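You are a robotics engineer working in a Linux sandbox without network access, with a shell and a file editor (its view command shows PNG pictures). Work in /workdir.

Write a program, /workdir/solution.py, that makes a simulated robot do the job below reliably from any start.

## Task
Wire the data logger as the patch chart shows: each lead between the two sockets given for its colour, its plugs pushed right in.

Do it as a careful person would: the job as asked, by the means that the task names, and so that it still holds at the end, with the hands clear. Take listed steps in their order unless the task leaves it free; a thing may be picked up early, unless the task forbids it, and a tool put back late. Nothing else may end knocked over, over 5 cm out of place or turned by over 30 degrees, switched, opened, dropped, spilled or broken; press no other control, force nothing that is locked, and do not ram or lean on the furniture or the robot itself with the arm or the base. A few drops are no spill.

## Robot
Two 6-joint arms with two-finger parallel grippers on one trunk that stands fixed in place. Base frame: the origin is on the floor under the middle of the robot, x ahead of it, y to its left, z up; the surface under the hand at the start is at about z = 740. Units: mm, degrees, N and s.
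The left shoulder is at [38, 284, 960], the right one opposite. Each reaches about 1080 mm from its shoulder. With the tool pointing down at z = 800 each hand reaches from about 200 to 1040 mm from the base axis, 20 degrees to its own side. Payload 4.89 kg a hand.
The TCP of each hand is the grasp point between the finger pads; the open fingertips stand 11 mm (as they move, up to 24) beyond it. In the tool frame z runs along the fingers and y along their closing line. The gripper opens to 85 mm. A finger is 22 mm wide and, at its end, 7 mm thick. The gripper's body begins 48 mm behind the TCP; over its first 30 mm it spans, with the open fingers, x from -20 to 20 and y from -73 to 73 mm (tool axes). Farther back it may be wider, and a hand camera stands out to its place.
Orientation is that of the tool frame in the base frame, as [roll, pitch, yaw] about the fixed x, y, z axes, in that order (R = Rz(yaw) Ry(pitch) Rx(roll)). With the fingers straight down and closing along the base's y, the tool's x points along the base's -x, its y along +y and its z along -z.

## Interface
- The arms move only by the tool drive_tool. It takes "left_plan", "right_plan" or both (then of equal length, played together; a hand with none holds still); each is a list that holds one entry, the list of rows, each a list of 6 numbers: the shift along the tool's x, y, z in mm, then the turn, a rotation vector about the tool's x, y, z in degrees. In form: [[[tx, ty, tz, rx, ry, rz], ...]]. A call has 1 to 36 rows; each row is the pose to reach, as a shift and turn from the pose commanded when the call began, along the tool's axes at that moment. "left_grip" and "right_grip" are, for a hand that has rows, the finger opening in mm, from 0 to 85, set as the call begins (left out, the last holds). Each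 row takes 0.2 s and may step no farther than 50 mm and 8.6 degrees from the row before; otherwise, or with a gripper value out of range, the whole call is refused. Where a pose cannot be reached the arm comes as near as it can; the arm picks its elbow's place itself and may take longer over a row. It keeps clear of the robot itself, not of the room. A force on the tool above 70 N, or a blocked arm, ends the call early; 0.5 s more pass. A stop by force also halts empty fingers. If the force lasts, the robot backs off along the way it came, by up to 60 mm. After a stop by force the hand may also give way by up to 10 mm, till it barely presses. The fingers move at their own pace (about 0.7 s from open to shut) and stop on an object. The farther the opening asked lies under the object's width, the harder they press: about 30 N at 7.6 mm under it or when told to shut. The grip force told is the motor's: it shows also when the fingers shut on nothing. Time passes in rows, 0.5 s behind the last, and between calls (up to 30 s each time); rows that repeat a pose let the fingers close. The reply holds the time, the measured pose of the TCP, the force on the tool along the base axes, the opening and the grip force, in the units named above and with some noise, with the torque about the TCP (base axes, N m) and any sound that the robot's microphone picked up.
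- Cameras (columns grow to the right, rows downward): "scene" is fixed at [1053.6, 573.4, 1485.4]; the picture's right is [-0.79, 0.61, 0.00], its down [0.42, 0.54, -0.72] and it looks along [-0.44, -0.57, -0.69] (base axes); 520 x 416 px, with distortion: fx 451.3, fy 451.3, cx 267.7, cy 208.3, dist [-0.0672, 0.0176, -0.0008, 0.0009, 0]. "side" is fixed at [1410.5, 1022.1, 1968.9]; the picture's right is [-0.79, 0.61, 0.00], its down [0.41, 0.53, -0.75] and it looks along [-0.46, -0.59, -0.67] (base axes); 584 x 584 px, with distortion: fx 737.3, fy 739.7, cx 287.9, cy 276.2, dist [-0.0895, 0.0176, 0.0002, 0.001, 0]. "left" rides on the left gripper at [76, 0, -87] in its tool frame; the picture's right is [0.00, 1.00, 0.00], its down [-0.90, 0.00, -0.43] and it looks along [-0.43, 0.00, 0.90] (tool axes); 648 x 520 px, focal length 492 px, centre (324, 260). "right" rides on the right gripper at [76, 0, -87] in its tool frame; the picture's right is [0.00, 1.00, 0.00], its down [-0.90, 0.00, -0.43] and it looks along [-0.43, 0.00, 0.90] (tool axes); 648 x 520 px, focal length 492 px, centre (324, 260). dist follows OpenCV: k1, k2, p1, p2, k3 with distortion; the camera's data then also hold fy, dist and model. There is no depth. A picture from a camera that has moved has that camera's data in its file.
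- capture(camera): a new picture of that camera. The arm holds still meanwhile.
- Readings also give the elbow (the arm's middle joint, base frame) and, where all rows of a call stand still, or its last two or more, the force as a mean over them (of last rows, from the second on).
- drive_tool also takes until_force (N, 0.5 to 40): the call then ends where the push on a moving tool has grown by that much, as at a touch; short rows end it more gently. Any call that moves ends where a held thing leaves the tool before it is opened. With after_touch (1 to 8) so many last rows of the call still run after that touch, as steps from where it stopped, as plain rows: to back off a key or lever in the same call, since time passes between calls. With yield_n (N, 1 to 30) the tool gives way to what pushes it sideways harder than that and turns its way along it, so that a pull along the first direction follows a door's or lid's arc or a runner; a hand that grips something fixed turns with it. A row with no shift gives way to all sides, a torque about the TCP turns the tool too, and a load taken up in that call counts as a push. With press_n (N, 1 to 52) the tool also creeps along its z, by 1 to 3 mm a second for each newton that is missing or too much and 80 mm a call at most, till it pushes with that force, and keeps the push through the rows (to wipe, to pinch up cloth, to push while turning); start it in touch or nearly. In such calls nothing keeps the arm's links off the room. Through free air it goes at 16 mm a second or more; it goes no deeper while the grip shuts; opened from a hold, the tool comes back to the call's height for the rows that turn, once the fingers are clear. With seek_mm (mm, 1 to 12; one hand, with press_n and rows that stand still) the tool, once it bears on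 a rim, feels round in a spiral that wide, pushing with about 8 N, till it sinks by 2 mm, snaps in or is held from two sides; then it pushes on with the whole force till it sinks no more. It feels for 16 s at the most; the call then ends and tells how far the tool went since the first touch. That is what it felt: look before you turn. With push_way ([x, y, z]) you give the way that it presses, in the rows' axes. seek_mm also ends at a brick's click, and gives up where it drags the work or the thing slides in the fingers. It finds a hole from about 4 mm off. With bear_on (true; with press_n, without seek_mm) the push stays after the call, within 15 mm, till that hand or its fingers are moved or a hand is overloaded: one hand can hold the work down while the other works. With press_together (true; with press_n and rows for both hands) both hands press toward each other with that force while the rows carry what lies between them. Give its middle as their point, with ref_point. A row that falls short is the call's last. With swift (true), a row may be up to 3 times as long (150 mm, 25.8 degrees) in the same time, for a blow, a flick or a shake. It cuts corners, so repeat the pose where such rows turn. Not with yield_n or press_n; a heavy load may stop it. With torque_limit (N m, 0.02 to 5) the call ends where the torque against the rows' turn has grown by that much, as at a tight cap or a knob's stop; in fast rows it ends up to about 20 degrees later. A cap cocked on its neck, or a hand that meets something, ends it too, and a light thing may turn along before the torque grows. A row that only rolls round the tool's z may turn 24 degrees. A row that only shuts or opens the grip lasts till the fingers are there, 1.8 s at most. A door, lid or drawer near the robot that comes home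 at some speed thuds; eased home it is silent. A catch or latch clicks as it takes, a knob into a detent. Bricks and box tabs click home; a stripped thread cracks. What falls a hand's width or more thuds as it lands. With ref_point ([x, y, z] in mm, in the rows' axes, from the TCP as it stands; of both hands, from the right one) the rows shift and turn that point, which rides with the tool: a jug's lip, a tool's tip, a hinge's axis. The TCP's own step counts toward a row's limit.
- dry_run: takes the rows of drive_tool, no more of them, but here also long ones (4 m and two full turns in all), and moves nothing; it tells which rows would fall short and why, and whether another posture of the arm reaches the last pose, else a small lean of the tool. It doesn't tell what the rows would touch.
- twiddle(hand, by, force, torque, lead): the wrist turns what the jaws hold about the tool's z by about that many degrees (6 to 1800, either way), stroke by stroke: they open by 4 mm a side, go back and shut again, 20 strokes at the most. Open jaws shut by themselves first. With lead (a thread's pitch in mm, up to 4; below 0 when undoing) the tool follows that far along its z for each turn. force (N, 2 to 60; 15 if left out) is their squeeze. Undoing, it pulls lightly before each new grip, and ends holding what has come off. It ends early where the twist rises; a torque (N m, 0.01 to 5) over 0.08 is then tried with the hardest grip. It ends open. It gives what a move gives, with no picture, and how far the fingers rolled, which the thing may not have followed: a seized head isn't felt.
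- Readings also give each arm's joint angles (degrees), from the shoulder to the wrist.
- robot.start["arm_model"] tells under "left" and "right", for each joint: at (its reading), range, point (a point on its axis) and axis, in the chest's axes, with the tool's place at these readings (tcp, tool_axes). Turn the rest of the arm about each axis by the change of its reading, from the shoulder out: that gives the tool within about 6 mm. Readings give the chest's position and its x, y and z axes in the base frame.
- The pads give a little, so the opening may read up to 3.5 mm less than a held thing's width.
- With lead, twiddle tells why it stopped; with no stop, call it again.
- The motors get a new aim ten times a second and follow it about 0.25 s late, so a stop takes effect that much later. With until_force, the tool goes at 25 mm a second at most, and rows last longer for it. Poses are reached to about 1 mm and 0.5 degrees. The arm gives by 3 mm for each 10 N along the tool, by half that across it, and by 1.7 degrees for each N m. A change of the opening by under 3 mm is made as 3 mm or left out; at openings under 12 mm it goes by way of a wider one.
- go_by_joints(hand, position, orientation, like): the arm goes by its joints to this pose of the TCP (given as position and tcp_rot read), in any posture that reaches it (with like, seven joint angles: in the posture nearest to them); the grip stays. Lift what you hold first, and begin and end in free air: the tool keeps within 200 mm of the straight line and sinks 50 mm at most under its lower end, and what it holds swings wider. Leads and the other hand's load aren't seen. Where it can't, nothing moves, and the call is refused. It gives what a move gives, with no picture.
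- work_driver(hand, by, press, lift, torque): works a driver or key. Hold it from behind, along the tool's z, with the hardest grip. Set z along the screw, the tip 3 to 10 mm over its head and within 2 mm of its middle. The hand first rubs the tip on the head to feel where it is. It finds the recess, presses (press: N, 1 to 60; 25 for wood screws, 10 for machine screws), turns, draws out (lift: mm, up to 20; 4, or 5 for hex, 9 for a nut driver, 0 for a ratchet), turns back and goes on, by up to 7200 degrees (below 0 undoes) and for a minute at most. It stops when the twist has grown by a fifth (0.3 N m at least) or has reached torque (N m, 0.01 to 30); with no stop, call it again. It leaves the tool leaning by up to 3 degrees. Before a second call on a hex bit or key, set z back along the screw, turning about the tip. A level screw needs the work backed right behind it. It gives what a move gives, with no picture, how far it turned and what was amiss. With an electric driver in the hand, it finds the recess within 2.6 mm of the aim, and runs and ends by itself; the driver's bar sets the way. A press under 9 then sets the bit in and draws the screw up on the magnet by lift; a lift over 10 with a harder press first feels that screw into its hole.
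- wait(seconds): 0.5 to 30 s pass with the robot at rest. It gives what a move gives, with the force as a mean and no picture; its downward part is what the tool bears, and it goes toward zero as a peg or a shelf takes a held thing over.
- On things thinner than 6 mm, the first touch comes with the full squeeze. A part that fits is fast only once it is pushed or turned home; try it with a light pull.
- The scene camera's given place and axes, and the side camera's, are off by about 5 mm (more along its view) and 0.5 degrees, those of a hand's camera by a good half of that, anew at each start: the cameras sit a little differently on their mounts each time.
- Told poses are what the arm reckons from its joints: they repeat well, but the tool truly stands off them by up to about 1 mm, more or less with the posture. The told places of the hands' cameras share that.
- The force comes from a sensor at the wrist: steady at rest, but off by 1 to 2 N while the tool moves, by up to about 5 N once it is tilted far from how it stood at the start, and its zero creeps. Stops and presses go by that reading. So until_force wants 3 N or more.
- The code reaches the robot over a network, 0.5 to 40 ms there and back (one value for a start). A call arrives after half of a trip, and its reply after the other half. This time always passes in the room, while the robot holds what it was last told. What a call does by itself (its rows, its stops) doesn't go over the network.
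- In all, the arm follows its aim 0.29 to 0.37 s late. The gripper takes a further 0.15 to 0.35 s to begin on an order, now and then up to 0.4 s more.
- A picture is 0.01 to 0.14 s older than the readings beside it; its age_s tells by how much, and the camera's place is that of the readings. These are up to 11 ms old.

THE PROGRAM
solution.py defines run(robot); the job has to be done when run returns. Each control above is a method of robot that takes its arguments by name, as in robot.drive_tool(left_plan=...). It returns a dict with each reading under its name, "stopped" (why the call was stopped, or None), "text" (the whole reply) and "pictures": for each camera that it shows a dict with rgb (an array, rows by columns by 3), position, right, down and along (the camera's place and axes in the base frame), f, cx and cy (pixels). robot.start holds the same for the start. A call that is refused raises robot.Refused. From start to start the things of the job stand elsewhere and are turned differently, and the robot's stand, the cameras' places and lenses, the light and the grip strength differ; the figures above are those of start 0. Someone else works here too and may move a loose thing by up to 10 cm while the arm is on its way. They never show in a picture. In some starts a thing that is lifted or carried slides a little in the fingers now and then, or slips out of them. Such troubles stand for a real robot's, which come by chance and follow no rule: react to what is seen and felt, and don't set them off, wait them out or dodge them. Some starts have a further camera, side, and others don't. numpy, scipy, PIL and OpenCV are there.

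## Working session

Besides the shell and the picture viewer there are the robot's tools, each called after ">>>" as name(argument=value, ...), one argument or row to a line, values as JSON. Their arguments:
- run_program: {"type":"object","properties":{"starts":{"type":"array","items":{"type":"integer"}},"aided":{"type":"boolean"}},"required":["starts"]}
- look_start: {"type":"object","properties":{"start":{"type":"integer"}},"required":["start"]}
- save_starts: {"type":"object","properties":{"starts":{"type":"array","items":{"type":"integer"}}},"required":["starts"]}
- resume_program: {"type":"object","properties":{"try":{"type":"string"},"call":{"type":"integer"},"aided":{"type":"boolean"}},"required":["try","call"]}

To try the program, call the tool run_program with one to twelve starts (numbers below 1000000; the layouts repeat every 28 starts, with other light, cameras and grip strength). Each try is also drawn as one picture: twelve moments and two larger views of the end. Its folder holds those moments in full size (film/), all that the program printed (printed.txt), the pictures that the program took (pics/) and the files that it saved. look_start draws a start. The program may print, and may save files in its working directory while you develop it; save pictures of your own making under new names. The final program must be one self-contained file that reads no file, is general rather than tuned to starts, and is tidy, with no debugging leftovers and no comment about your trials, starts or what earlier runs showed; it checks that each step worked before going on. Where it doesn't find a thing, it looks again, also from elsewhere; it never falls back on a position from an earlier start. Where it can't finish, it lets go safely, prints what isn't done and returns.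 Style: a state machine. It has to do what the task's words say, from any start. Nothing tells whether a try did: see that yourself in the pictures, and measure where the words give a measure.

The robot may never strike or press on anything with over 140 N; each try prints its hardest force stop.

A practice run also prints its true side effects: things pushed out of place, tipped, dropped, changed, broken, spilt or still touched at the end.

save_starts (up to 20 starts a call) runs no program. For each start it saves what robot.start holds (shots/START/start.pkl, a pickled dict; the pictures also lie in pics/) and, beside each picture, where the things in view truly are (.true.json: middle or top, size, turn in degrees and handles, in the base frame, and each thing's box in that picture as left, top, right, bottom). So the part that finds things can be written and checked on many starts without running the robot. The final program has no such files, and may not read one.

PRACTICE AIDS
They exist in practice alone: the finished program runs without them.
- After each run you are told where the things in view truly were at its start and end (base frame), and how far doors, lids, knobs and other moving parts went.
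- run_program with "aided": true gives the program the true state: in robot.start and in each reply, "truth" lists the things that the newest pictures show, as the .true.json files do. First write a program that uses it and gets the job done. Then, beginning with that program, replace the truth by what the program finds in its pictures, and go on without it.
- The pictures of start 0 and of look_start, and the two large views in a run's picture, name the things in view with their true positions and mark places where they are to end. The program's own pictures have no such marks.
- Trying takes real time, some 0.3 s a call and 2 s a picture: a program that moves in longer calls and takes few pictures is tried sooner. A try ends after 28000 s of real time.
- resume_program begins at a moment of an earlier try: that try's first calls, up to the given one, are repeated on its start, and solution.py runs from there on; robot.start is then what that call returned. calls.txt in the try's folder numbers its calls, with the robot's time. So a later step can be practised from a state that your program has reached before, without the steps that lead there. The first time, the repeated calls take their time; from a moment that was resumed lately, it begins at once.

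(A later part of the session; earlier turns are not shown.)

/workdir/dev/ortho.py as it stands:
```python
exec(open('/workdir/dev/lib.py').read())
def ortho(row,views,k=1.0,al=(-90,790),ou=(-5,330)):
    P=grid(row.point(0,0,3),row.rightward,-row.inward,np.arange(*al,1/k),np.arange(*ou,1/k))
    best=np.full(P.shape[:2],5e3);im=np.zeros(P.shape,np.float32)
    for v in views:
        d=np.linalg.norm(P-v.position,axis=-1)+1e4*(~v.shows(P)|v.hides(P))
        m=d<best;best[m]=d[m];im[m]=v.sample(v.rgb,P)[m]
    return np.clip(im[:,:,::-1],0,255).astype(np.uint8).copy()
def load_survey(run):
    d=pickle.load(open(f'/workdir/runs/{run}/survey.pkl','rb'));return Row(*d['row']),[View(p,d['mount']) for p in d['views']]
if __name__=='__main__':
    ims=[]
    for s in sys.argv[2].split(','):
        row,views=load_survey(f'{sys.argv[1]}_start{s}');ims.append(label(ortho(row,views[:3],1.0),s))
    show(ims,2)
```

```bash
cd /workdir && sed -n 330,640p src/h_job.py; cat dev/hook.py; cat dev/tr.sh
```

```text
            clutter = Clutter(view, self.plug, self.clutter.others)
            self.rest = choose_rest(self.place, self.pick, takers, clutter, anchors, loops, aside)
        if self.rest is None or aside and self.row.out(self.rest.front) > SAFE_OUT and self.can_be_freed(self.plug):
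            return self.choose
        return self.approach

    # ------------------------------------------------------------ states: picking a plug up and laying it down

    def approach(self):
        """A last look from just above tells whether the plug still lies there."""
        pick = self.pick
        self.use(pick.arm)
        hover = above(pick.pose, HOVER)
        if not self.travel(hover, pick.grasp.opening) or length(self.arm.pose.position - hover.position) > 15:
            return self.choose
        if pick.grasp.on_cord:
            return self.grip
        view = self.arm.look()
        plug = best_match(pick.plug, view, np.arange(-6, 7, 2), np.arange(-4.5, 5, 1.5), [0], [0], (0, 6), (-5, 0, 5))
        pick.plug = plug = fit_plug(plug, [view], (3, 3, 0.5, 0.1, 2, 6))
        if likeness(plug, view) < 0.42 or colour_of(plug, view) != plug.colour or turned_round(plug, view):
            return self.choose
        return self.grip

    def grip(self):
        arm, pick, grasp = self.arm, self.pick, self.pick.grasp
        level = Plug(pick.plug.front * [1, 1, 0] + (self.row.bench + BODY_HALF) * UP,
                     level_axes(pick.plug.forward * [1, 1, 0]), pick.plug.colour)
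        pose = grasp.pose(level)
        arm.move(above(pose, 40))
        landed = arm.move(pose, pace=5, until_force=6)
        if arm.pose.position[2] - pose.position[2] > 4:
            self.retreat(above(arm.pose, HOVER))
            return self.choose
        if not landed:
            arm.move(arm.pose.shifted(0.4 * UP))
        arm.grip(0)
        narrowest, widest = (12.5, 19.0) if grasp.on_body else (1.8, 9.5)
        if not narrowest < arm.width < widest:
            return self.let_go
        self.held = arm.pose.held(pose.holding(grasp.held(level)))
        if grasp.on_body:
            view, expected = arm.look(), arm.pose.holding(self.held)
            plug = best_match(expected, view, np.arange(-5, 5.1), (-1, 0, 1), [0], [0], (0, 6), (-2, 0, 2))
            plug = fit_plug(plug, [view], (3, 1.5, 0.8, 0.1, 2.5, 2), expected)
            if cord_between_fingers(plug, view, grasp) or (pick.direct and arm.width > 15.2):
                return self.let_go
            self.held = arm.pose.held(plug)
        self.loose, self.looks = [plug for plug in self.loose if plug is not self.plug], 0
        return self.lift

    def lift(self):
        """Draws the plug out from under the cords that lie on it and raises it; what stays on the pin is tipped off."""
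        arm, pick = self.arm, self.pick
        ahead = self.clutter.crossings[self.clutter.crossings > pick.grasp.along]
        start, needed = arm.pose.shifted(1.5 * UP), PIN + 12 - ahead.min() if len(ahead) else 0.0
        back = np.clip(OUTMOST + 40 - self.row.out(self.plug.at(-BOOT_END)), 0.0, needed)
        if not self.guarded(start.shifted(-back * pick.plug.forward)):
            back = 0.0
            self.guarded(start)
        if not self.guarded(arm.pose.shifted(30 * UP)):
            return self.put_down
        self.trail = [arm.pose]
        tipped = Pose(arm.pose.position + 25 * UP, turn(pick.plug.axes[:, 1], 40) @ arm.pose.axes)
        if back < needed - 10 and self.place.fits(arm, tipped, 2 * BODY_HALF):
            self.guarded(tipped, self.trail[0])
        if not pick.direct:
            return self.shift
        return self.draw_out if self.hanging else self.carry

    def hang(self, along, out, height, way=0.0):
        return self.guarded(hanging_pose(self.place, self.arm, self.held, self.row.point(along, out, height), way))

    def draw_out(self):
        """Lifts the lead by this plug until it hangs free of the cords that it crossed."""
        colour = self.plug.colour
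        self.draws[colour] += 1
        self.stirred = True
        along = np.mean([self.row.along(plug.at(-BOOT_END)) for plug in (self.plug, *self.loose_plugs(colour))])
        if not all(self.hang(along, 170, height) for height in (200, 350, HANG_HEIGHT)):
            return self.take_back
        self.contacts = {pair for pair in self.contacts if colour not in pair}
        return self.land

    def land(self):
        """Looks for room and lowers the dangling plug there: onto its pin, then tipped outward, the cord in a bow."""
        row, colour = self.row, self.plug.colour
        second = next(socket for socket in self.empty_sockets(colour) if socket != self.socket)
        side = 1 if SOCKET_STEPS[second] < 400 else -1
        self.hang(SOCKET_STEPS[second] + 240 * side, 280, HANG_HEIGHT, way=35 * side)
        self.loose = [plug for plug in self.loose if plug.colour != colour]
        takers = self.arms[::-1] if second in self.far_sockets else self.arms[:1]
        clutter = Clutter(self.arm.look(), self.plug, self.loose)
        mate = choose_landing(row, takers, clutter, self.loops_around(colour), self.socket, second)
        self.loose.append(mate)
        along, out = row.along(mate.front), row.out(mate.front)
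        side = np.sign(SOCKET_STEPS[self.socket] - along)
        path = ((0, -40, HANG_HEIGHT), (0, -40, 420), (0, -10, 370), (0, 50, 300), (30, 90, 220), (110, 70, 150))
        if all(self.hang(along + side * aside, out + outward, height) for aside, outward, height in path):
            return self.carry
        return self.take_back

    def shift(self):
        """Takes the plug over its resting place, so that it comes down backward and lies straight."""
        over = pose_that_puts(self.held, self.rest.front + 35 * UP + 12 * self.rest.forward, self.rest.axes)
        if self.guarded(over):
            self.guarded(pose_that_puts(self.held, self.rest.front + 6 * UP, self.rest.axes))
        return self.put_down

    def put_down(self):
        """Lowers the plug onto the bench where it is."""
        plug = self.arm.pose.holding(self.held)
        front = plug.front * [1, 1, 0] + (self.row.bench + BODY_HALF + 0.5) * UP
        self.plug = Plug(front, level_axes(plug.forward * [1, 1, 0]), plug.colour)
        self.guarded(self.arm.pose.shifted(front - plug.front), pace=5, force=6)
        self.loose.insert(0, self.plug)
        self.let_go()
        self.note_plugs(self.look_at(self.plug.at(-BODY), 260, 0, 5))
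        return self.choose

    def let_go(self):
        """Opens and draws back; far enough to feel a cord on the fingers, where they held more than a plug's body."""
        arm = self.arm
        clean = self.pick.grasp.on_body and abs(arm.width - 2 * BODY_HALF) < 1.2
        arm.grip(max(self.pick.grasp.opening, arm.width + 7))
        self.retreat(above(arm.pose, HOVER))
        if not clean:
            self.rise_clear()
        return self.choose

    def rise_clear(self):
        """Goes higher than a cord could follow."""
        high = self.arm.drawn_in(self.raised(self.arm.pose, 240))
        if self.place.fits(self.arm, high, self.arm.width, spare=0.0):
            self.retreat(high)

    def retreat(self, *stations):
        """Takes the open hand away. A cord that has caught on it is given slack, and the fingers tip to shed it."""
        arm, row = self.arm, self.row
        for inward, side, pitch in ((25, 0, 5), (0, 0, -15), (15, 30, 5), (15, -30, 5), (-25, 0, 35)):
            self.snagged = not arm.move(*stations, pace=8, until_force=10)
            if not self.snagged:
                return
            position = arm.pose.position + inward * row.inward + side * row.rightward
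            position[2] = max(position[2] - 25, row.bench + 45)
            slack = Pose(position, tool_axes(row.inward, pitch))
            if self.place.fits(arm, slack, arm.width):
                arm.move(slack, pace=8, until_force=14)
            stations = [above(arm.pose, HOVER)]

    # ------------------------------------------------------------ states: putting it in

    def carry(self):
        """Goes inward before it goes along the row, which keeps the cord off the plugs that wait farther out."""
        arm, row = self.arm, self.row
        self.row_here, self.seat = row, self.place.seat(arm, self.held, self.socket)
        if self.seat is None:
            return self.take_back
        plug, over = arm.pose.holding(self.held), self.pose_at(PIN + AIM_OUT, 45)
        height = 85.0 if len(self.empty_sockets(plug.colour)) == 1 else 130.0
        inward = pose_that_puts(self.held, row.point(row.along(plug.front), min(row.out(plug.front), 110), height),
                                plug.axes)
        for station in (inward if arm.reaches(inward) else self.raised(arm.pose, 100), over):
            if not self.guarded(station):
                return self.take_back
            self.trail.append(station)
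        return self.aim if self.guarded(self.pose_at(PIN + AIM_OUT, AIM_UP)) else self.take_back

    def take_back(self):
        """Brings the plug back the way it came."""
        if self.arm.width < BODY_HALF:
            return self.let_go
        self.guarded(*reversed(self.trail))
        return self.put_down

    def aim(self):
        """Measures the socket and the held plug in one picture."""
        arm = self.arm
        view, expected = arm.look(), arm.pose.holding(self.held)
        self.row_here = row_nearby(view, self.row)
        plug = best_match(expected, view, np.arange(-8, 8.1), [0], (-4, -2, 0, 2, 4), [0], (-10, 0, 10), [0])
        plug = fit_plug(plug, [view], (3, 1, 1.0, 0.1, 2.5, 1.5), expected)
        if arm.width < BODY_HALF or likeness(plug, view) < 0.35:
            return self.take_back
        self.held = arm.pose.held(plug)
        self.seat = self.place.seat(arm, self.held, self.socket, start=(PIN + 10, 4))
        return self.take_back if self.seat is None else self.enter

    def enter(self):
        """Brings the pin into the hole, and feels for the hole where the pin meets the rim."""
        arm, gate = self.arm, self.pose_at(PIN + 3)
        arm.snapped = False
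        if not arm.move(self.pose_at(PIN + 10, 4), gate, pace=6, until_force=10):
            return self.withdraw
        arm.settle(gate)
        arm.move(self.pose_at(PIN - 16), pace=3, until_force=9)
        if self.gap() > PIN - 8:
            arm.move(arm.pose.shifted((self.gap() - PIN - 1.5) * self.row.inward))
            arm.drive([arm.aim] * 2, press_n=14, seek_mm=6, push_way=list(self.row.inward @ arm.aim.axes))
        return self.withdraw if self.gap() > PIN - 8 else self.push

    def withdraw(self):
        self.arm.move(self.arm.pose.shifted(min(self.gap() - PIN - 15, 0) * self.row.inward), pace=8)
        return self.take_back

    def push(self):
        """Pushes harder each time, until the plug is heard to snap in. One that jams on the way is taken anew."""
        arm = self.arm
        arm.push(self.row.inward, self.gap() + 11, until_force=36)
        for distance in (15, 19):
            if not arm.snapped and self.gap() < JAMMED_GAP:
                arm.push(self.row.inward, distance)
        if arm.snapped or arm.width < BODY_HALF + 5:
            return self.check
        plug = self.plug_in(arm.look(), self.socket)
        if plug:
            self.held = arm.pose.held(plug)
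        return self.withdraw if self.gap() > JAMMED_GAP else self.check

    def check(self):
        """Lets go and looks whether the plug stands in its socket, and how far."""
        arm, (forward, _, up) = self.arm, self.seat.T
        arm.grip(RELEASE)
        self.retreat(arm.pose.shifted(14 * up - 4 * forward), arm.pose.shifted(45 * up - 35 * forward))
        self.plug = self.plug_in(arm.look(), self.socket) or self.second_look(self.socket)
        if self.plug is None:
            self.place.seated.discard(self.socket)
            return self.choose
        self.stirred |= self.empty_sockets(self.plug.colour) == [self.socket]
        self.place.seated.add(self.socket)
        return self.judge()

    def second_look(self, socket):
        for way in (0, 30, -30):
            plug = self.plug_in(self.look_at(self.row.sockets[socket] - 20 * self.row.inward, 190, way, 18), socket)
            if plug:
                return plug
        return None

    def judge(self):
        """The next state, now that the plug has been seen in its socket."""
        self.loose_fits.discard(self.socket)
        if self.row_here.out(self.plug.front) < HOME_GAP + 0.3 * self.pushes[self.socket]:
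            return self.choose
        self.loose_fits.add(self.socket)
        self.pushes[self.socket] += 1
        return self.reseat if self.pushes[self.socket] < 5 else self.choose

    def reseat(self):
        """Takes a plug that isn't right in by its boot, so that the fingers push on the back of its body."""
        plug = Plug(self.plug.front, level_axes(self.row.inward), self.plug.colour)
        gap = self.row_here.out(plug.front)
        for arm, pitch in itertools.product(self.arms, (30, 22, 40, 15)):
            axes = tool_axes(plug.forward, pitch)
            self.held = Pose(plug.at(-BODY - 2) - UP - axes @ [11, 0, fingertip(RELEASE)], axes).held(plug)
            self.seat = self.place.seat(arm, self.held, self.socket, gap, start=(gap + 20, 40))
            if self.seat is not None:
                break
        else:
            return self.choose
        self.use(arm)
        pose = self.pose_at(gap)
        self.travel(above(pose, HOVER), RELEASE)
        if not arm.move(pose, pace=5, until_force=8):
            return self.check
        arm.grip(0)
        arm.snapped = False
        return self.push

    # ------------------------------------------------------------ states: the end

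    def inspect(self):
        """Looks at every socket once more; what has come loose meanwhile is done again."""
        self.inspections += 1
        if self.inspections > 5:
            return self.finish
        self.use(self.arms[0])
        for group in np.array_split(np.arange(len(SOCKET_STEPS)), 4):
            view = self.look_at(self.row.sockets[group].mean(axis=0) - 20 * self.row.inward, 220, 0, 18)
            for self.socket in sorted(self.place.seated.intersection(group)):
                self.plug = self.plug_in(view, self.socket)
                if self.plug is None or self.row_here.out(self.plug.front) > HOME_GAP:
                    self.plug = self.second_look(self.socket)
                if self.plug is None:
                    self.place.seated.discard(self.socket)
                    return self.choose
                if self.judge() == self.reseat:
                    return self.reseat
        return self.finish

    def finish(self):
        self.park(self.arm)
        if not self.wiring:
            print("Not done: the boxes or the chart could not be made out, so no lead is plugged in.")
        for socket, colour in sorted(self.wiring.items()):
            if socket not in self.place.seated:
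                print(f"Not done: socket {socket + 1} from the left lacks its {colour} plug.")
            elif socket in self.loose_fits:
                print(f"Not done: the {colour} plug in socket {socket + 1} from the left isn't right in.")


def run(robot):
    job = Job(robot)
    state = job.find_boxes
    while state:
        state = state()


# ---- development hook
import pickle, time as _time
np.set_printoptions(precision=1, suppress=True, linewidth=200)
_LOG = open("log.txt", "w"); _SNAP = []; _G = dict(truth=None, t=0, n=0)
def _log(*a): print(*a, file=_LOG, flush=True)
_KNOWN = ("time", "left_", "right_", "chest", "left joints", "right joints")
class _Spy:
    def __init__(s, r): s._r = r; s.start = r.start; s.Refused = r.Refused
    def __getattr__(s, name):
        f = getattr(s._r, name)
        def g(**k):
            o = f(**k); _G["n"] += 1
            if name == "capture":
                _G["truth"] = o.get("truth"); _log(f"   #{_G['n']} capture")
            else:
                _G["t"] = o["time"]; h = "left" if "left_plan" in k else "right"
                extra = [l[:150].replace("the force on the tool changed by as much as was asked", "TOUCH").split("; the commanded")[0] for l in o["text"].splitlines() if not l.startswith(_KNOWN) and not l.startswith("truth")]
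                _log(f"   #{_G['n']} t{o['time']} {h[0]} rows{len(k.get(h+'_plan',[[]])[0])}", {a: b for a, b in k.items() if "plan" not in a and a != "push_way"} or "", o[h + "_position"], "f", o.get(h + "_mean force", o[h + "_wrist_force"]), "w", o[h + "_gripper_width"], o[h + "_gripper_force"], *extra)
            return o
        return g
_move = Arm.move
def _checked_move(self, *st, **k):
    ok = _move(self, *st, **k)
    e, a = length(self.pose.position - st[-1].position), angle_between(self.pose.axes, st[-1].axes)
    if ok and (e > 3 or a > 2): _log(f"      SHORT by {e:.1f} mm {a:.1f} deg")
    return ok
Arm.move = _checked_move
def _true(plug):
    T = _G["truth"]
    if not T or plug is None: return ""
    T = T["things"] if isinstance(T, dict) else T
    T = [t for t in T if t["name"] == f"{plug.colour} plug"]
    if not T: return ""
    t = min(T, key=lambda t: length(np.array(t["centre"]) - plug.at(-5)))
    e = (plug.at(-5) - np.array(t["centre"])) @ level_axes(plug.forward)
    return f"ERR {e} yaw {wrap(heading(plug.forward) - t['yaw'] - 90):.1f} tilt est {np.degrees(np.arcsin(plug.forward[2])):.1f} true {90 - t['tilt']} at {t['centre']}"
def _p(p): return p and (p.front, p.axes, p.colour)
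def _w(j, p): return f"{p.colour}({j.row.along(p.front):.0f},{j.row.out(p.front):.0f},{wrap(heading(p.forward) - j.row.yaw):.0f})"
def run(robot):
    job = Job(_Spy(robot)); state = job.find_boxes; t0 = _time.time(); trace = []; picks = 0
    while state:
        name = state.__name__; c0 = _time.process_time()
        _log(f"[{name}] t={_G['t']}")
        state = state()
        j = job
        if name == "read_wiring" and j.wiring: _log(j.row, j.arm.mount, "".join(j.wiring[i][0] for i in sorted(j.wiring)))
        if name in ("read_wiring", "search", "put_down", "survey", "land") and j.wiring: _log("   loose", *[_w(j, p) for p in j.loose], "contacts", ["/".join(p) for p in j.contacts], j.far_sockets)
        if name == "choose":
            if state == j.study: _log("=== socket", j.socket, j.plug.colour, "aside" if j.socket is None else "seat"); trace.append(f"\n#{_G['n']} {'~' if j.socket is None else j.socket} {_w(j, j.plug)}:")
        else: trace.append("rest" if name == "find_rest" else name[:4])
        if name in ("study", "find_rest") and state == j.approach:
            if j.pick.direct: j.rest = j.pick.plug
            g = j.pick.grasp; picks += 1
            _log("  ", j.arm.name, g, "direct", j.pick.direct, "crossings", j.clutter.crossings, _w(j, j.plug), "rest", _w(j, j.rest), _true(j.plug))
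            trace.append(f"{j.pick.arm.name[0]}({g.along:.0f},{g.pitch},{g.yaw},{g.roll:.0f},{g.lift}){'' if j.pick.direct else '>' + _w(j, j.rest)[len(j.plug.colour):]}")
        if name == "approach": _log("  ", j.pick.plug.front, _true(j.pick.plug))
        if name == "survey": trace.append("".join(l[0] if l != "grey" else "G" for l in j.open_leads()))
        if name == "land": trace.append(_w(j, j.loose[-1]))
        if name == "grip": trace.append(f"{j.arm.width}")
        if name in ("grip", "aim") and j.held is not None and state in (j.lift, j.enter): _log("   held", j.held.front, j.held.forward * 57.3, _true(j.arm.pose.holding(j.held)), "rowshift", j.row_here and j.row_here.first - j.row.first)
        if name in ("enter", "push"): _log(f"   gap {j.gap():.1f}")
        if name == "check" and j.plug: _log(f"   seen gap {j.row_here.out(j.plug.front):.1f}", _true(j.plug), j.row_here.first - j.row.first); trace.append(f"{j.row_here.out(j.plug.front):.1f}")
        _SNAP.append(dict(state=name, n=_G["n"], socket=j.socket, arm=j.arm.name, mount=j.arm.mount, width=j.arm.width, pose=(j.arm.pose.position, j.arm.pose.axes), row=j.place and (j.row.first, j.row.yaw), row_here=j.row_here and j.row_here.first,
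                          plug=_p(j.plug), held=_p(j.held), pick=j.pick and _p(j.pick.plug), rest=_p(j.rest), loose=[_p(p) for p in j.loose], truth=_G["truth"], seated=j.place and set(j.place.seated)))
        pickle.dump(_SNAP, open("snap.pkl", "wb")); open("trace.txt", "w").write(" ".join(trace) + "\n")
        if _G["t"] > 3600 and state == j.choose: state = j.finish
    print("seated", job.place and len(job.place.seated), "picks", picks, "sim", _G["t"], "real", round(_time.time() - t0))
# sh dev/tr.sh RUN starts...: the trace without the plain insertions
r=$1; shift
for s in "$@"; do echo == $s; uniq runs/${r}_start$s/trace.txt | sed -E 's/appr grip/ag/; s/lift shif put_/lsp/; s/carr aim ente push chec/IN/; s/stud //; s/l\(-21,30,0,0,1.3\)/std/; s/ag 14.[0-9] //; s/lift draw land [a-z]+/H/; s/rest //' | grep -vE '^#[0-9]+ [0-9]+ [a-z]+\([-0-9,]+\): (std|l\(-21,(22|30|40),-?[0-9]+,0,1.3\)) lift IN -?0\.[0-9]( surv [a-zG]+| insp fini)? ?$' | cut -c1-150; done
```

```bash
cd /workdir && cat src/f_arm.py src/e_plug.py
```

```text
# ---------------------------------------------------------------- the arms

@dataclass
class Pose:
    """The TCP and the tool's axes. Both may be stacks."""
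    position: np.ndarray
    axes: np.ndarray

    def shifted(self, step):
        return Pose(self.position + step, self.axes)

    def place(self, points):
        """Points given in the tool's axes, in the base frame."""
        return self.position[..., None, :] + points @ np.swapaxes(self.axes, -1, -2)

    def pick(self, index):
        return Pose(self.position[index], self.axes[index])

    def toward(self, other, share):
        swing = Rotation.from_matrix(self.axes.T @ other.axes).as_rotvec()
        return Pose(self.position + share * (other.position - self.position),
                    self.axes @ Rotation.from_rotvec(share * swing).as_matrix())

    def held(self, plug):
        """A plug in the tool's axes."""
        return Plug((plug.front - self.position) @ self.axes, self.axes.T @ plug.axes, plug.colour)

    def holding(self, held):
        """A held plug in the base frame."""
        return Plug(self.position + self.axes @ held.front, self.axes @ held.axes, held.colour)


def pose_that_puts(held, front, axes):
    """The pose that brings a held plug's front and axes there."""
    tool = axes @ held.axes.T
    return Pose(front - tool @ held.front, tool)


def viewing_pose(target, distance, way, tilt):
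    """The pose whose camera looks at the target, along the heading `way` and tilted from straight down."""
    axes = tool_axes(direction(way), tilt + CAMERA_TILT)
    return Pose(target - axes @ (distance * CAMERA_AXES[:, 2] + CAMERA_PLACE), axes)


@dataclass
class Posture:
    """An arm's joints from the elbow to the hand, its spare reach, and the turn and lean of its last joint."""
    joints: np.ndarray
    spare: np.ndarray
    twist: np.ndarray
    lean: np.ndarray


class Arm:
    def __init__(self, robot, name):
        self.robot, self.name, self.side = robot, name, 1 if name == "left" else -1
        self.shoulder = np.array(robot.start["chest position"]) + SHOULDER * [1, self.side, 1]
        self.mount, self.calibrated, self.stopped, self.snapped = np.zeros(6), False, "", False
        self.read(robot.start)
        self.aim = self.pose

    def read(self, reply):
        axes = Rotation.from_euler("xyz", reply[f"{self.name}_tcp_rot"], degrees=True).as_matrix()
        self.pose = Pose(np.array(reply[f"{self.name}_position"], float), axes)
        self.width = reply[f"{self.name}_gripper_width"]

    def posture(self, pose):
        along = pose.axes[..., 2]
        hand = pose.position - TOOL_LENGTH * along
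        flat = (hand - self.shoulder) * [1, 1, 0]
        offset = np.arcsin(np.minimum(WRIST_OFFSET / np.linalg.norm(flat, axis=-1, keepdims=True), 1.0))
        ahead = unit(flat) * np.cos(offset) + self.side * np.cross(UP, unit(flat)) * np.sin(offset)
        aside = np.cross(UP, ahead)
        link = unit(np.cross(along, aside))
        wrist = hand - WRIST_LINK * link + self.side * WRIST_OFFSET * aside
        span = np.linalg.norm(wrist - self.shoulder, axis=-1, keepdims=True)
        near = np.minimum((UPPER_ARM ** 2 + span ** 2 - FOREARM ** 2) / (2 * span), UPPER_ARM)
        line = unit(wrist - self.shoulder)
        elbow = self.shoulder + near * line + np.sqrt(UPPER_ARM ** 2 - near ** 2) * np.cross(line, aside)
        joints = np.stack([elbow, wrist, hand - WRIST_LINK * link, hand], axis=-2)
        twist = np.degrees(np.arctan2((link * pose.axes[..., 1]).sum(-1), -(link * pose.axes[..., 0]).sum(-1)))
        return Posture(joints, UPPER_ARM + FOREARM - span[..., 0], twist, np.abs((along * aside).sum(-1)))

    def reaches(self, pose, spare=5.0):
        posture = self.posture(pose)
        return ((posture.spare > spare) & (posture.spare < 580) & (np.abs(posture.twist) < 168)
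                & (posture.lean < 0.99) & (posture.joints[..., 2].min(axis=-1) > BENCH_Z + 85))

    def drive(self, poses, grip=None, **options):
        """Plays poses as rows; False if the call was stopped. Afterwards the arm is taken to be at its aim."""
        rows = [[*((pose.position - self.aim.position) @ self.aim.axes),
                 *Rotation.from_matrix(self.aim.axes.T @ pose.axes).as_rotvec(degrees=True)] for pose in poses]
        options[f"{self.name}_plan"] = [np.round(rows, 3).tolist()]
        if grip is not None:
            options[f"{self.name}_grip"] = float(grip)
        try:
            reply = self.robot.drive_tool(**options)
        except self.robot.Refused:
            self.stopped = "refused"
            return False
        self.read(reply)
        self.aim, self.stopped = self.pose, reply["stopped"] or ""
        self.snapped |= "snap" in reply["text"]
        return not self.stopped

    def path(self, start, end, pace):
        """Rows between two poses, turning the way that keeps the last joint off its stop."""
        swing = self.posture(start).twist - self.posture(end).twist
        if abs(swing) > 120:
            middle = Pose((start.position + end.position) / 2, turn(UP, swing / 2) @ start.axes)
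            return self.path(start, middle, pace) + self.path(middle, end, pace)
        count = int(max(length(end.position - start.position) / pace, angle_between(start.axes, end.axes) / 7)) + 1
        return [self.drawn_in(start.toward(end, index / count)) for index in range(1, count + 1)]

    def drawn_in(self, pose):
        """The pose, or the nearest one within reach."""
        posture = self.posture(pose)
        return pose.shifted(max(2.0 - posture.spare, 0.0) * unit(self.shoulder - posture.joints[1]))

    def move(self, *stations, pace=40.0, **options):
        """Goes from station to station; False if it was stopped on the way."""
        rows = [row for start, end in zip((self.aim, *stations), stations) for row in self.path(start, end, pace)]
        while rows:
            count = next((index for index, row in enumerate(rows)
                          if index == 34 or angle_between(self.aim.axes, row.axes) > 120), len(rows))
            part, rows = rows[:count], rows[count:]
            if not self.drive(part + part[-1:], **options):
                return False
            if rows:
                rows = self.path(self.aim, rows[0], pace) + rows[1:]
        return True

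    def push(self, way, distance, **options):
        """Aims so far along a way that the arm's give makes a force, then lets the force go."""
        end = self.aim.shifted(distance * way)
        if self.move(end, pace=3, **options):
            self.aim = end
        self.move(self.pose)

    def settle(self, pose):
        """Takes out what a move has left of its way."""
        for _ in range(2):
            if length(self.pose.position - pose.position) > 0.7 or angle_between(self.pose.axes, pose.axes) > 0.6:
                self.move(pose)

    def grip(self, opening):
        self.drive([self.aim] * 4, grip=opening)

    def look(self):
        return View(self.robot.capture(camera=self.name)["pictures"][self.name], self.mount, self.width)


# ---------------------------------------------------------------- plugs in pictures

@dataclass
class Plug:
    """The middle of the body's front, and the plug's axes: along the pin, to the left and up. Both may be stacks."""
    front: np.ndarray
    axes: np.ndarray
    colour: str = None

    @property
    def forward(self):
        return self.axes[..., 0]

    def at(self, along):
        return self.front + along * self.forward

    def place(self, points):
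        """Points given in the plug's own axes, in the base frame."""
        return self.front[..., None, :] + points @ np.swapaxes(self.axes, -1, -2)

    def moved(self, steps):
        """Shifted along its own axes and turned about the middle of its body."""
        axes = self.axes @ Rotation.from_rotvec(steps[..., 3:], degrees=True).as_matrix()
        return Plug(self.at(-BODY / 2) + steps[..., :3] @ self.axes.T + BODY / 2 * axes[..., 0], axes, self.colour)

    def pick(self, index):
        return Plug(self.front[index], self.axes[index], self.colour)

    def over(self, points, margin):
        """Whether points lie in the plug or under it."""
        along, left, up = np.moveaxis((points - self.front) @ self.axes, -1, 0)
        half = margin + np.where((along < margin) & (along > -BODY - margin), BODY_HALF, PIN_RADIUS + 0.5)
        return (along < PIN + margin) & (along > -BOOT_END - margin) & (np.abs(left) < half) & (up < half)


def grazing(eye, circles, side):
    """In a cross-section made of circles (x, y, radius): where the eye's ray grazes one side, and the normal there."""
    circles = np.array(circles, float)
    normals = side * unit((circles[:, :2] - eye[..., None, :])[..., ::-1] * [-1, 1])
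    points = circles[:, :2] + circles[:, 2:] * normals
    outermost = ((points - circles[:, :2].mean(axis=0)) * normals).sum(axis=-1).argmax(axis=-1)[..., None, None]
    return (np.take_along_axis(values, outermost, axis=-2)[..., 0, :] for values in (points, normals))


def outline(plug, view):
    """Pixels on the plug's silhouette, and the outward normals there: body, then boot, then pin."""
    eye = np.einsum("...i,...ij->...j", view.position - plug.front, plug.axes)
    core, points, normals, tangents = BODY_HALF - BODY_ROUND, [], [], []

    def add(axis, places, point, normal):
        for place in places:
            points.append(np.insert(point, axis, place, axis=-1))
            normals.append(np.insert(normal, axis, 0.0, axis=-1))
            tangents.append(np.eye(3)[axis])

    section = [(y, z, BODY_ROUND) for y in (core, -core) for z in (core, -core)]
    profile = [(-BODY_ROUND, core, BODY_ROUND), (BODY_ROUND - BODY, core, BODY_ROUND),
               (0, PIN_RADIUS - 0.3, 0), (-BODY, BOOT_RADII[0] - 0.3, 0)]
    for side in (1, -1):
        add(0, np.linspace(-4, 4 - BODY, 6), *grazing(eye[..., 1:], section, side))
    for side in (1, -1):
        add(1, (-2.4, -0.8, 0.8, 2.4), *grazing(eye[..., ::2], profile, side))
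    across = unit(eye[..., :0:-1] * [-1, 1])
    for side, share in itertools.product((1, -1), (0.35, 0.6, 0.85)):
        add(0, [-BODY - share * (BOOT_END - BODY)], side * across * np.interp(share, (0, 1), BOOT_RADII), side * across)
    ahead = np.broadcast_to([1.0, 0.0], across.shape)
    add(1, (-0.7, 0.7), ahead * -BOOT_END + [0, CORD_RADIUS], -ahead)
    for side in (1, -1):
        add(0, np.linspace(11, PIN - 3, 5), side * across * PIN_RADIUS, side * across)
    add(1, (-0.6, 0.6), ahead * PIN + np.sign(PIN - eye[..., :1]) * [0, PIN_RADIUS - 1], ahead)

    points, normals = np.stack(points, axis=-2), np.stack(normals, axis=-2)
    pixels = view.project(plug.place(points))
    across = unit((view.project(plug.place(points + tangents)) - pixels)[..., ::-1] * [-1, 1])
    outward = ((view.project(plug.place(points + normals)) - pixels) * across).sum(axis=-1, keepdims=True)
    return pixels, across * np.sign(outward)


BODY_SIDES, BODY_EDGE, BOOT_EDGE, PIN_EDGE = slice(0, 12), slice(0, 20), slice(20, 28), slice(28, 40)


def likeness(plug, view):
    """About 1 for a plug that shows well: edges along the outline, a body that stands out, a dark boot, a bare pin."""
    pixels, normals = outline(plug, view)
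    doubled = np.stack([normals[..., 0] ** 2 - normals[..., 1] ** 2, 2 * normals.prod(axis=-1)], axis=-1)
    glaring = sample(view.glare, pixels)
    edges = ((sample(view.edges, pixels) * doubled).sum(axis=-1) + 0.3 * glaring).mean(axis=-1)

    step = 1.3 * normals * view.focus / np.linalg.norm(plug.front - view.position, axis=-1)[..., None, None]
    inside, outside = (pixels - step)[..., BODY_EDGE, :], (pixels + step)[..., BODY_EDGE, :]
    coloured = sample(view.vivid, inside) - 0.5 * sample(view.vivid, outside) + 0.3 * glaring[..., BODY_EDGE]
    body = plug.place(np.array([(x, y, 5.5) for x in (-4, -11, -19, -26) for y in (-4.0, 0, 4.0)]))
    top = np.median(view.sample(view.light, body), axis=-1)
    lighter = np.clip((top[..., None] - sample(view.light, outside) - 0.03) / 0.12, -1, 1).mean(axis=-1)
    grey = np.maximum(lighter, 0.6 * view.sample(view.glare, body).mean(axis=-1))
    grey -= 1.5 * view.sample(view.vivid, body).mean(axis=-1)

    boot = plug.place(np.array([(-34, 0, 3), (-36, 0, 2.5), (-38, 0, 2.5)]))
    contrast = top - np.median(view.sample(view.light, boot), axis=-1)
    dark = np.clip(contrast / 0.45, 0, 1) * np.clip(1.5 - view.sample(view.vivid, boot).min(axis=-1), 0, 1)
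    painted = view.sample(view.vivid, plug.place(np.array([(x, 0, 1.5) for x in (9, 14, 19, 24)]))).mean(axis=-1)
    return edges + 0.4 * np.maximum(coloured.mean(axis=-1), 0.8 * grey) + 0.2 * dark - 0.15 * painted - 0.1


def best_match(plug, view, *ranges):
    """Of all shifts and turns in these six ranges, the likest."""
    trials = plug.moved(np.array(list(itertools.product(*ranges)), float))
    return trials.pick(likeness(trials, view).argmax())


def colour_of(plug, view):
    """Judged where the body and the cord are neither shining nor too bright for the camera."""
    pixels, normals = outline(plug, view)
    scale = view.focus / length(plug.front - view.position)
    rim = pixels[BODY_EDGE, None] - normals[BODY_EDGE, None] * (scale * np.array([[0.3], [1.0], [1.8], [2.6]]))
    shown = sample(view.glare, rim).min(axis=1) < 0.5
    if np.sum(sample(view.vivid, rim).max(axis=1) > 0.5) <= 0.45 * shown.sum():
        return "grey"
    cord = view.project(plug.place(np.array([(x, y, 1.0) for x in (-42, -44, -46) for y in (-1, 0, 1)])))
    pixels = np.concatenate([rim.reshape(-1, 2), cord])
    hue, saturation, _ = cv2.cvtColor(sample(view.balanced, pixels)[None], cv2.COLOR_RGB2HSV)[0].T
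    weights = saturation ** 2 * np.where(sample(view.rgb, pixels).max(axis=1) < 246, 1.0, 0.05)
    return max(HUES, key=lambda name: (weights * np.exp(-0.5 * (wrap(hue - HUES[name]) / 12) ** 2)).sum())


def edge_offsets(view, colour, pixels, normals, reach):
    """How far out along each normal the plug's edge lies, and how far that can be trusted."""
    offsets = np.arange(-2 * reach, 2 * reach + 0.25, 0.5)
    profiles = sample(view.balanced, pixels[:, None] + normals[:, None] * offsets[:, None])
    profiles /= profiles.max(axis=(1, 2), keepdims=True) + 30
    if colour != "grey":
        profiles[BODY_SIDES] /= profiles[BODY_SIDES].max(axis=2, keepdims=True) + 0.15
    tint = np.full(3, 1 / 3) if colour == "grey" else np.cos(np.radians(HUES[colour] - np.array([0, 120, 240])))
    levels = profiles.mean(axis=2)
    levels[BODY_EDGE] = -np.maximum.accumulate((profiles[BODY_EDGE] @ tint)[:, ::-1], axis=1)[:, ::-1]
    slopes = levels[:, 2:] - levels[:, :-2]
    slopes[PIN_EDGE] = np.abs(slopes[PIN_EDGE])
    peaks = (slopes[:, 1:-1] >= slopes[:, :-2]) & (slopes[:, 1:-1] > np.maximum(slopes[:, 2:], 0))
    rating = peaks * slopes[:, 1:-1] * np.exp(-0.5 * (offsets[2:-2] / (0.7 * reach)) ** 2)
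    lines, best = np.arange(len(pixels)), rating.argmax(axis=1)
    shift = peak_shift(slopes[lines, best], slopes[lines, best + 1], slopes[lines, best + 2])
    trust = rating[lines, best] / (rating[lines, best] + 0.03)
    trust[PIN_EDGE.start:-2] *= 0.3
    trust[BOOT_EDGE.start:BOOT_EDGE.stop - 2] *= 0.6
    return offsets[best + 2] + 0.5 * shift, trust


def fit_plug(plug, views, spread, expected=None):
    """Draws the outline onto the pictures' edges. `spread` tells how far the plug may be from the expected one."""
    expected, spread = expected or plug, np.asarray(spread, float)
    for reach in (2.5, 2.0, 1.5, 1.2, 1.0):
        off = np.concatenate([(plug.at(-BODY / 2) - expected.at(-BODY / 2)) @ plug.axes,
                              Rotation.from_matrix(expected.axes.T @ plug.axes).as_rotvec(degrees=True)])
        slopes, gaps = [np.diag(1 / spread)], [-off / spread]
        for view in views:
            pixels, normals = outline(plug, view)
            scale = view.focus / length(plug.front - view.position)
            offsets, trust = edge_offsets(view, plug.colour, pixels, normals, max(2.0, reach * scale))
            trust = trust / np.hypot(0.5, offsets / reach ** 2)
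            change = ((outline(plug.moved(0.1 * np.eye(6)), view)[0] - pixels) * normals).sum(axis=-1).T / 0.1
            slopes.append(change * trust[:, None])
            gaps.append(offsets * trust)
        plug = plug.moved(np.linalg.lstsq(np.concatenate(slopes), np.concatenate(gaps), rcond=None)[0])
    return plug


def turned_round(plug, view):
    """The plug end for end where the picture rather shows that, else None. A grey cord can pass for a pin."""
    def rating(trial):
        points = np.array([[(x, y, 2.0) for y in np.arange(-4.5, 5)] for x in (-45, -43, -37, -34)])
        cord, boot = view.sample(view.light, trial.place(points)).reshape(2, 2, -1).mean(axis=1)
        step = cord[1:-1] - np.max([boot[:-2], boot[1:-1], boot[2:]], axis=0)
        return likeness(trial, view) + step.max()

    turned = plug.moved(np.array([0, 0, 0, 0, 0, 180.0]))
    turned = best_match(turned, view, (-4, -2, 0, 2, 4), (-1.5, 0, 1.5), [0], [0], [0], (-4, 0, 4))
    turned = fit_plug(turned, [view], (3, 3, 0.3, 0.1, 0.5, 8))
    return turned if rating(turned) > rating(plug) else None


def dark_spots(view, row):
    """Places on the bench that are dark over about a boot's size, the darkest first."""
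    along, out = np.arange(-200.0, SOCKET_STEPS[-1] + 200), np.arange(-BOX_DEPTH, 340.0)
    points = grid(row.point(0, 0, BODY_HALF), row.rightward, -row.inward, along, out)
    light = view.sample(view.light, points)
    dip = cv2.GaussianBlur(light, (0, 0), 5.0) - cv2.GaussianBlur(light, (0, 0), 2.0)
    closed = cv2.morphologyEx(light, cv2.MORPH_CLOSE, np.ones((15, 15), np.uint8)) - light
    spots = (dip == cv2.dilate(dip, np.ones((5, 5), np.uint8))) & (dip > 0.04) & (closed > 0.15)
    spots = points[spots][np.argsort(-dip[spots])]
    return spots[view.shows(spots, 4) & ~view.hides(spots) & ~row.hides(spots, view.position)][:150]


def in_sight(plug, view, row):
    """Whether the body and the boot show in the picture, with the pin outside the boxes."""
    points = plug.place(np.array([(8.0, 0, 0), (-BODY / 2, 0, 0), (3 - BOOT_END, 0, 0)]))
    free = view.shows(points, 20) & ~view.hides(points) & ~row.hides(points, view.position)
    return free.all(axis=-1) & (row.distance(plug.at(PIN - 4)) > 0)


def find_plugs(view, row):
    """The plugs that lie on the bench."""
    boots = dark_spots(view, row)
    if not len(boots):
        return []
    axes = level_axes(direction(np.arange(0, 360, 8)))
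    trials = Plug(boots[:, None] + (BODY + 4.5) * axes[..., 0], np.broadcast_to(axes, (len(boots), *axes.shape)))
    rating, found = likeness(trials, view) * in_sight(trials, view, row), []
    for boot in np.argsort(-rating.max(axis=1))[:40]:
        plug = trials.pick((boot, rating[boot].argmax()))
        plug = best_match(plug, view, (-4, -2, 0, 2, 4), (-3, -1.5, 0, 1.5, 3), [0], [0], [0], (-8, -4, 0, 4, 8))
        plug = fit_plug(replace(plug, colour=colour_of(plug, view)), [view], (3, 3, 0.3, 0.1, 0.5, 8))
        found.append((likeness(plug, view) * in_sight(plug, view, row), plug))
    plugs = []
    for rating, plug in sorted(found, key=lambda pair: -pair[0]):
        middle = plug.at(-BODY / 2)
        if rating > 0.58 and not any(length(middle - other.at(-BODY / 2)) < 13 or other.over(plug.at(-BODY - 5), 5.0)
                                     for other in plugs):
            plug = turned_round(plug, view) or plug
            if likeness(plug, view) > 0.7 - 0.1 * view.sample(view.glare, middle + BODY_HALF * UP):
                plugs.append(replace(plug, colour=colour_of(plug, view)))
    return plugs
```

```bash
cd /workdir && sh dev/tr.sh 017 0 1 4 6 14 15 16 18 19 | cut -c1-130 | head -150; cat dev/t_order.py
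```

```text
== 0
find read surv ybgrpoG 
#19 ~ blue(213,62,-15): std>(205,166,0) lsp 
#38 ~ green(56,122,4): std>(50,182,0) lsp 
#57 1 yellow(87,200,-8): std H(128,110,0) IN -0.4 surv ybrgpoG 
#98 ~ green(26,136,66): 
#131 6 blue(252,116,4): sear 
#135 6 blue(252,116,5): std H(200,190,0) IN -0.5 surv bgrpoG 
#176 3 blue(217,167,-112): sear sear sear sear sear 
#228 ~ blue(186,154,75): 
#230 ~ red(314,73,-13): l(16,8,0,0,1.3)>(300,150,0) ag 6.5 lsp 
#249 ~ red(297,141,16): 
#253 2 green(72,154,77): l(-90,20,20,0,0.2)>(179,203,35) ag 3.2 lsp 
#271 ~ red(272,147,34): l(23,8,0,0,1.3)>(321,135,15) ag 6.5 lsp 
#290 2 green(90,157,72): l(-21,30,-15,0,5.0) lift draw take put_ surv grpoGb 
#313 2 green(95,154,54): l(-60,8,0,0,0.2)>(46,155,35) ag 2.9 lsp 
#331 2 green(46,155,34): std H(216,130,0) IN -0.5 surv grpoGb 
#398 5 red(311,135,15): l(-120,8,0,0,0.2)>(295,166,0) ag 2.9 lsp 
#416 5 red(318,167,-10): l(23,30,0,0,1.3)>(330,134,0) ag 6.5 lsp 
#435 5 red(331,134,-6): std H(328,130,0) IN -0.5 surv rpoGb 
#502 ~ orange(501,145,-16): 
#557 12 orange(550,162,-14): std H(368,130,0) IN -0.2 surv oGb 
#643 13 grey(661,165,-14): std lift IN -0.3 surv b sear sear sear insp fini
== 1
find read surv byrgpoG 
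#19 ~ red(296,82,-6): 
#23 ~ yellow(118,87,-2): std>(109,134,0) lsp 
#42 6 blue(242,83,31): std H(184,130,0) IN -0.0 surv byrgpoG 
#107 1 yellow(73,104,4): std H(120,130,0) IN 0.5 surv yrgpoG 
#148 4 yellow(157,139,-50): l(-21,15,-15,0,1.3) lift IN 0.1 surv grpoG 
#175 2 green(11,189,21): std H(264,190,0) IN -0.1 surv grpoG 
#237 5 red(343,114,0): l(16,8,0,0,1.3)>(311,135,-15) ag 6.4 lsp 
#256 5 red(314,134,-4): l(16,8,0,0,1.3)>(328,107,-35) ag 6.4 lsp 
#275 5 red(330,108,-31): l(23,8,0,0,1.3)>(339,203,-35) ag 6.4 lsp 
#294 5 red(328,170,-45): l(-25,30,0,0,1.3) H(320,130,0) IN -0.0 surv rpoG 
#355 ~ orange(524,124,0): 
#405 12 orange(576,124,0): l(-21,40,-15,0,1.3) H(368,130,0) IN 0.1 surv oG 
== 4
find read surv ybgropG 
#19 ~ blue(212,129,35): std>(229,134,0) lsp 
#38 ~ green(57,94,-6): l(-21,50,30,0,1.3)>(44,187,35) lsp 
#79 1 yellow(102,61,-2): l(-21,40,0,0,1.3)>(146,75,35) lsp 
#98 1 yellow(133,33,14): r(-21,15,-15,0,1.3) lift IN -0.8 surv brgopG 
#137 6 blue(253,53,24): std H(200,190,0) IN -0.1 surv brgopG 
#224 0 red(380,84,-71): r(-21,15,0,0,1.3) lift carr take put_ 
#242 0 red(360,90,-73): sear 
#248 0 red(361,91,-73): r(-21,15,15,0,1.3) lift carr take put_ 
#266 0 red(360,87,-69): sear 
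#272 0 red(360,87,-69): l(-12,30,0,0,1.3)>(332,118,0) lsp 
#291 0 red(347,105,-59): r(-21,15,0,0,1.3) lift IN 9.1 rese push chec -0.8 surv gopG 
#339 2 green(56,171,11): l(-21,30,15,0,1.3) H(312,130,0) IN 0.5 surv gopG 
#404 ~ purple(398,114,6): std>(369,135,15) lsp 
#423 ~ purple(450,108,6): 
#475 10 purple(370,134,15): std H(552,170,0) IN -0.1 surv pG 
#509 11 purple(570,197,-52): l(-21,30,-15,0,1.3) ag 18.8 let_ 
== 6
find read surv ybprgoG 
#19 ~ blue(210,52,2): std>(219,134,0) lsp 
#38 ~ blue(201,122,26): std>(221,134,0) lsp 
#108 6 blue(260,55,15): std H(200,190,0) IN -0.3 surv brgpoG 
#178 ~ green(12,121,-23): l(-21,40,30,0,1.3)>(16,135,15) lsp 
#197 5 red(309,71,13): std H(320,130,0) IN -0.4 surv rgpoG 
#311 ~ orange(562,79,-32): sear sear 
#317 ~ orange(562,79,-32): l(-12,30,15,0,1.3)>(562,135,-15) lsp 
#336 ~ orange(515,56,-30): 
#340 10 purple(455,75,-10): std H(336,130,0) IN -0.1 surv poG 
#402 12 orange(576,128,-69): l(-21,30,-15,0,1.3) H(328,110,0) IN -0.4 surv oG 
#462 13 grey(652,100,18): l(-21,15,0,0,1.3) lift IN -0.2 
== 14
find read surv yrbgpoG 
#19 ~ green(34,57,-5): l(-21,30,15,0,1.3)>(32,151,15) lsp 
#38 ~ green(55,138,-37): l(-21,30,30,0,1.3)>(30,151,15) lsp 
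#57 ~ green(55,141,-36): l(-12,22,30,0,1.3)>(29,151,15) lsp 
#76 ~ green(49,139,-38): l(-21,15,0,14,1.3)>(31,151,15) lsp 
#146 ~ blue(211,118,-22): 
#150 5 red(265,51,-19): std H(328,190,0) IN 0.0 surv rbgpoG 
#190 0 red(346,196,-60): l(-25,30,0,0,1.3) lift IN 0.0 surv bgpoG 
#217 6 blue(259,137,-22): std H(192,190,0) IN -0.1 surv bgpoG 
#333 ~ orange(530,81,-1): std>(546,182,0) lsp 
#352 ~ orange(524,166,28): l(-12,30,0,0,1.3)>(554,167,15) lsp 
#415 12 orange(582,117,20): l(-21,22,0,0,1.3) H(376,110,0) IN 0.0 surv oG 
== 15
find read surv ybrgpoG 
#19 ~ blue(202,79,1): std>(210,150,0) lsp 
#38 ~ blue(189,130,23): std>(217,150,0) lsp 
#57 1 yellow(91,123,-26): l(-21,30,15,0,1.3) H(112,110,0) IN 0.1 surv ybrgpoG sear 
#128 6 blue(252,80,11): std H(200,190,0) IN 0.3 surv brgpoG 
#199 ~ green(21,115,33): std>(36,155,35) lsp 
#321 ~ orange(511,128,1): 
#372 12 orange(563,125,2): l(-21,30,-15,0,1.3) H(368,110,0) IN -0.1 surv oG 
== 16
find read surv ybrgpoG 
#19 ~ blue(211,56,3): std>(222,134,0) lsp 
#38 ~ blue(201,101,7): std>(221,134,0) lsp 
#57 ~ blue(190,92,18): std>(223,134,0) lsp 
#124 6 blue(263,57,4): std H(200,190,0) IN -0.4 surv brgpoG 
#193 ~ green(-4,52,5): l(-21,40,15,0,1.3)>(15,139,35) lsp 
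#212 ~ green(35,119,-19): l(-21,30,30,0,1.3)>(17,135,15) lsp 
#231 ~ green(41,116,-31): l(-12,40,30,0,1.3)>(17,139,35) lsp 
#250 ~ green(32,121,-17): l(-21,50,15,0,1.3)>(16,135,15) lsp 
#318 2 green(-51,61,-7): l(-21,50,45,0,1.3)>(-50,183,65) lsp 
#337 2 green(-49,181,59): std H(320,110,0) IN -0.5 surv gpoG 
#400 ~ orange(522,77,-3): l(-21,30,-15,0,1.3)>(545,182,0) lsp 
#419 10 purple(472,84,29): std H(344,130,0) IN 0.1 surv poG sear sear 
#473 ~ orange(549,187,-82): std>(568,87,-15) lsp 
#538 8 orange(574,93,-33): l(-130,8,0,0,0.2)>(584,134,0) ag 2.4 lsp 
#558 8 orange(528,116,26): l(-21,30,0,0,5.0) lift IN 0.0 surv G 
#610 9 grey(714,44,-22): std lift IN -0.1 insp rese push chec 0.1 insp fini
== 18
find read surv ybrgpoG 
#19 4 yellow(156,154,-14): std ag 13.9 lift IN 0.0 
#42 1 yellow(105,142,-12): std ag 13.9 lift IN -0.2 surv brgpoG 
#71 6 blue(267,102,2): std ag 13.9 lift IN -0.2 
#93 3 blue(215,104,2): l(-25,15,15,0,1.3) ag 13.9 lift IN -0.2 surv rgpoG 
#122 ~ green(26,113,-21): l(-21,40,30,0,1.3)>(31,151,15) ag 13.9 lsp 
#141 ~ green(50,133,-20): l(-21,40,15,0,1.3)>(32,151,15) ag 13.9 lsp 
#160 5 red(305,79,1): std ag 13.9 lift IN -0.3 
#183 0 red(357,78,1): std ag 13.9 lift IN -0.1 surv gpoG 
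#213 2 green(-25,94,-5): l(-21,40,30,0,1.3) ag 13.9 H(312,130,0) IN -0.6 surv gpoG 
#250 7 green(302,140,-62): std ag 13.9 lift IN -0.3 surv poG 
#275 ~ orange(520,59,-9): 
#279 11 purple(453,61,0): std ag 13.9 lift IN -0.2 
#302 10 purple(401,60,0): std ag 13.9 lift IN 0.0 surv oG 
#327 12 orange(570,68,-8): l(-21,30,-15,0,1.3) ag 13.9 H(360,110,0) IN 0.1 surv oG 
#370 8 orange(373,118,48): std ag 13.9 lift IN -0.4 surv G 
#395 9 grey(638,93,-6): std ag 13.9 lift IN -0.4 
#418 9 grey(687,95,-2): std ag 13.9 lift IN -0.4 insp fini
== 19
find read surv pbyrgoG 
#19 ~ orange(525,63,-10): 
#72 ~ yellow(122,85,23): std>(142,183,15) lsp 
#91 ~ red(287,63,-2): std>(295,150,0) lsp 
#110 ~ red(277,136,26): std>(298,150,0) lsp 
#129 6 blue(243,92,6): l(-25,30,0,0,1.3) H(184,110,0) IN 0.0 surv byrgoG 
#167 ~ yellow(166,139,17): std>(95,87,15) lsp 
#238 4 yellow(94,87,15): l(-25,15,0,0,1.3) lift IN -0.5 surv rgoG 
#267 5 red(336,79,22): std H(328,110,0) IN -0.6 surv rgoG sear sear 
#313 ~ green(12,118,-15): l(-21,30,30,0,1.3)>(13,135,15) lsp 
#332 0 red(332,115,-75): std lift IN -1.0 surv goG sear 
#381 7 green(-40,105,-2): std lift IN -0.1 surv oG sear 
#415 12 orange(578,72,-11): l(-25,30,0,0,1.3) H(368,110,0) IN -0.1 surv oG 
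#476 13 grey(649,50,20): l(-21,15,0,0,1.3) lift IN 0.4 
exec(open('/workdir/dev/ortho.py').read().split("if __name__")[0])
from t_far import R,setup
W={0:'red',5:'red',1:'yellow',4:'yellow',2:'green',7:'green',3:'blue',6:'blue',8:'orange',12:'orange',9:'grey',13:'grey',10:'purple',11:'purple'}
def w(j,p): return f"{p.colour[:3]}({j.row.along(p.front):.0f},{j.row.out(p.front):.0f},{wrap(heading(p.forward) - j.row.yaw):.0f})"
for s in sys.argv[1].split(','):
    row,views=load_survey(f'014_start{s}');j=Job(R);j.place=Workplace(row);j.place.card=setup(f'016_start{s}').card;j.wiring=W
    for v in views[:3]:
        for p in j.note_plugs(v): j.note_contacts(Clutter(v,p))
    o=[];t0=time.time()
    while True:
        if j.stirred:
            j.far_sockets={k for k in set(W)-j.place.seated if inserting_arm(j.place,j.arms[:1],k) is None};j.order=j.best_order();j.stirred=False
            if not o: o.append(' '.join(l[:3] for l in j.order)+' |')
        if not j.open_leads(): break
        e=j.next_errand()
        if e is None: o.append('MISSING');break
        plug,socket=e
        v=min(views[:3],key=lambda v:abs(row.along(v.position)-row.along(plug.front)))
        if socket is None:
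            j.moves_aside[plug.colour]+=1
            c=Clutter(v,plug,[p for p in j.loose if p is not plug]);pick=choose_pick(j.place,j.arms,c,None,j.arms[0],[])
            rest=pick and choose_rest(j.place,pick,j.arms[:1],c,[],j.loops_around(plug.colour),True)
            j.tried.append((plug.at(-15),None))
            if rest and row.out(rest.front)>SAFE_OUT and j.can_be_freed(plug): rest=None
            o.append(f"{w(j,plug)}>{w(j,rest)[3:] if rest else None}")
            if rest: j.loose=[rest if p is plug else p for p in j.loose]
        else:
            hang=j.must_hang(plug,socket);o.append(f"{plug.colour[0]}{row.along(plug.front):.0f}:{socket}{'H' if hang else ''}{'R' if socket in j.far_sockets else ''}")
            j.loose=[p for p in j.loose if p is not plug];j.place.seated.add(socket);j.stirred=not j.empty_sockets(plug.colour)
    print(s,*o,f'{time.time()-t0:.0f}s')
```

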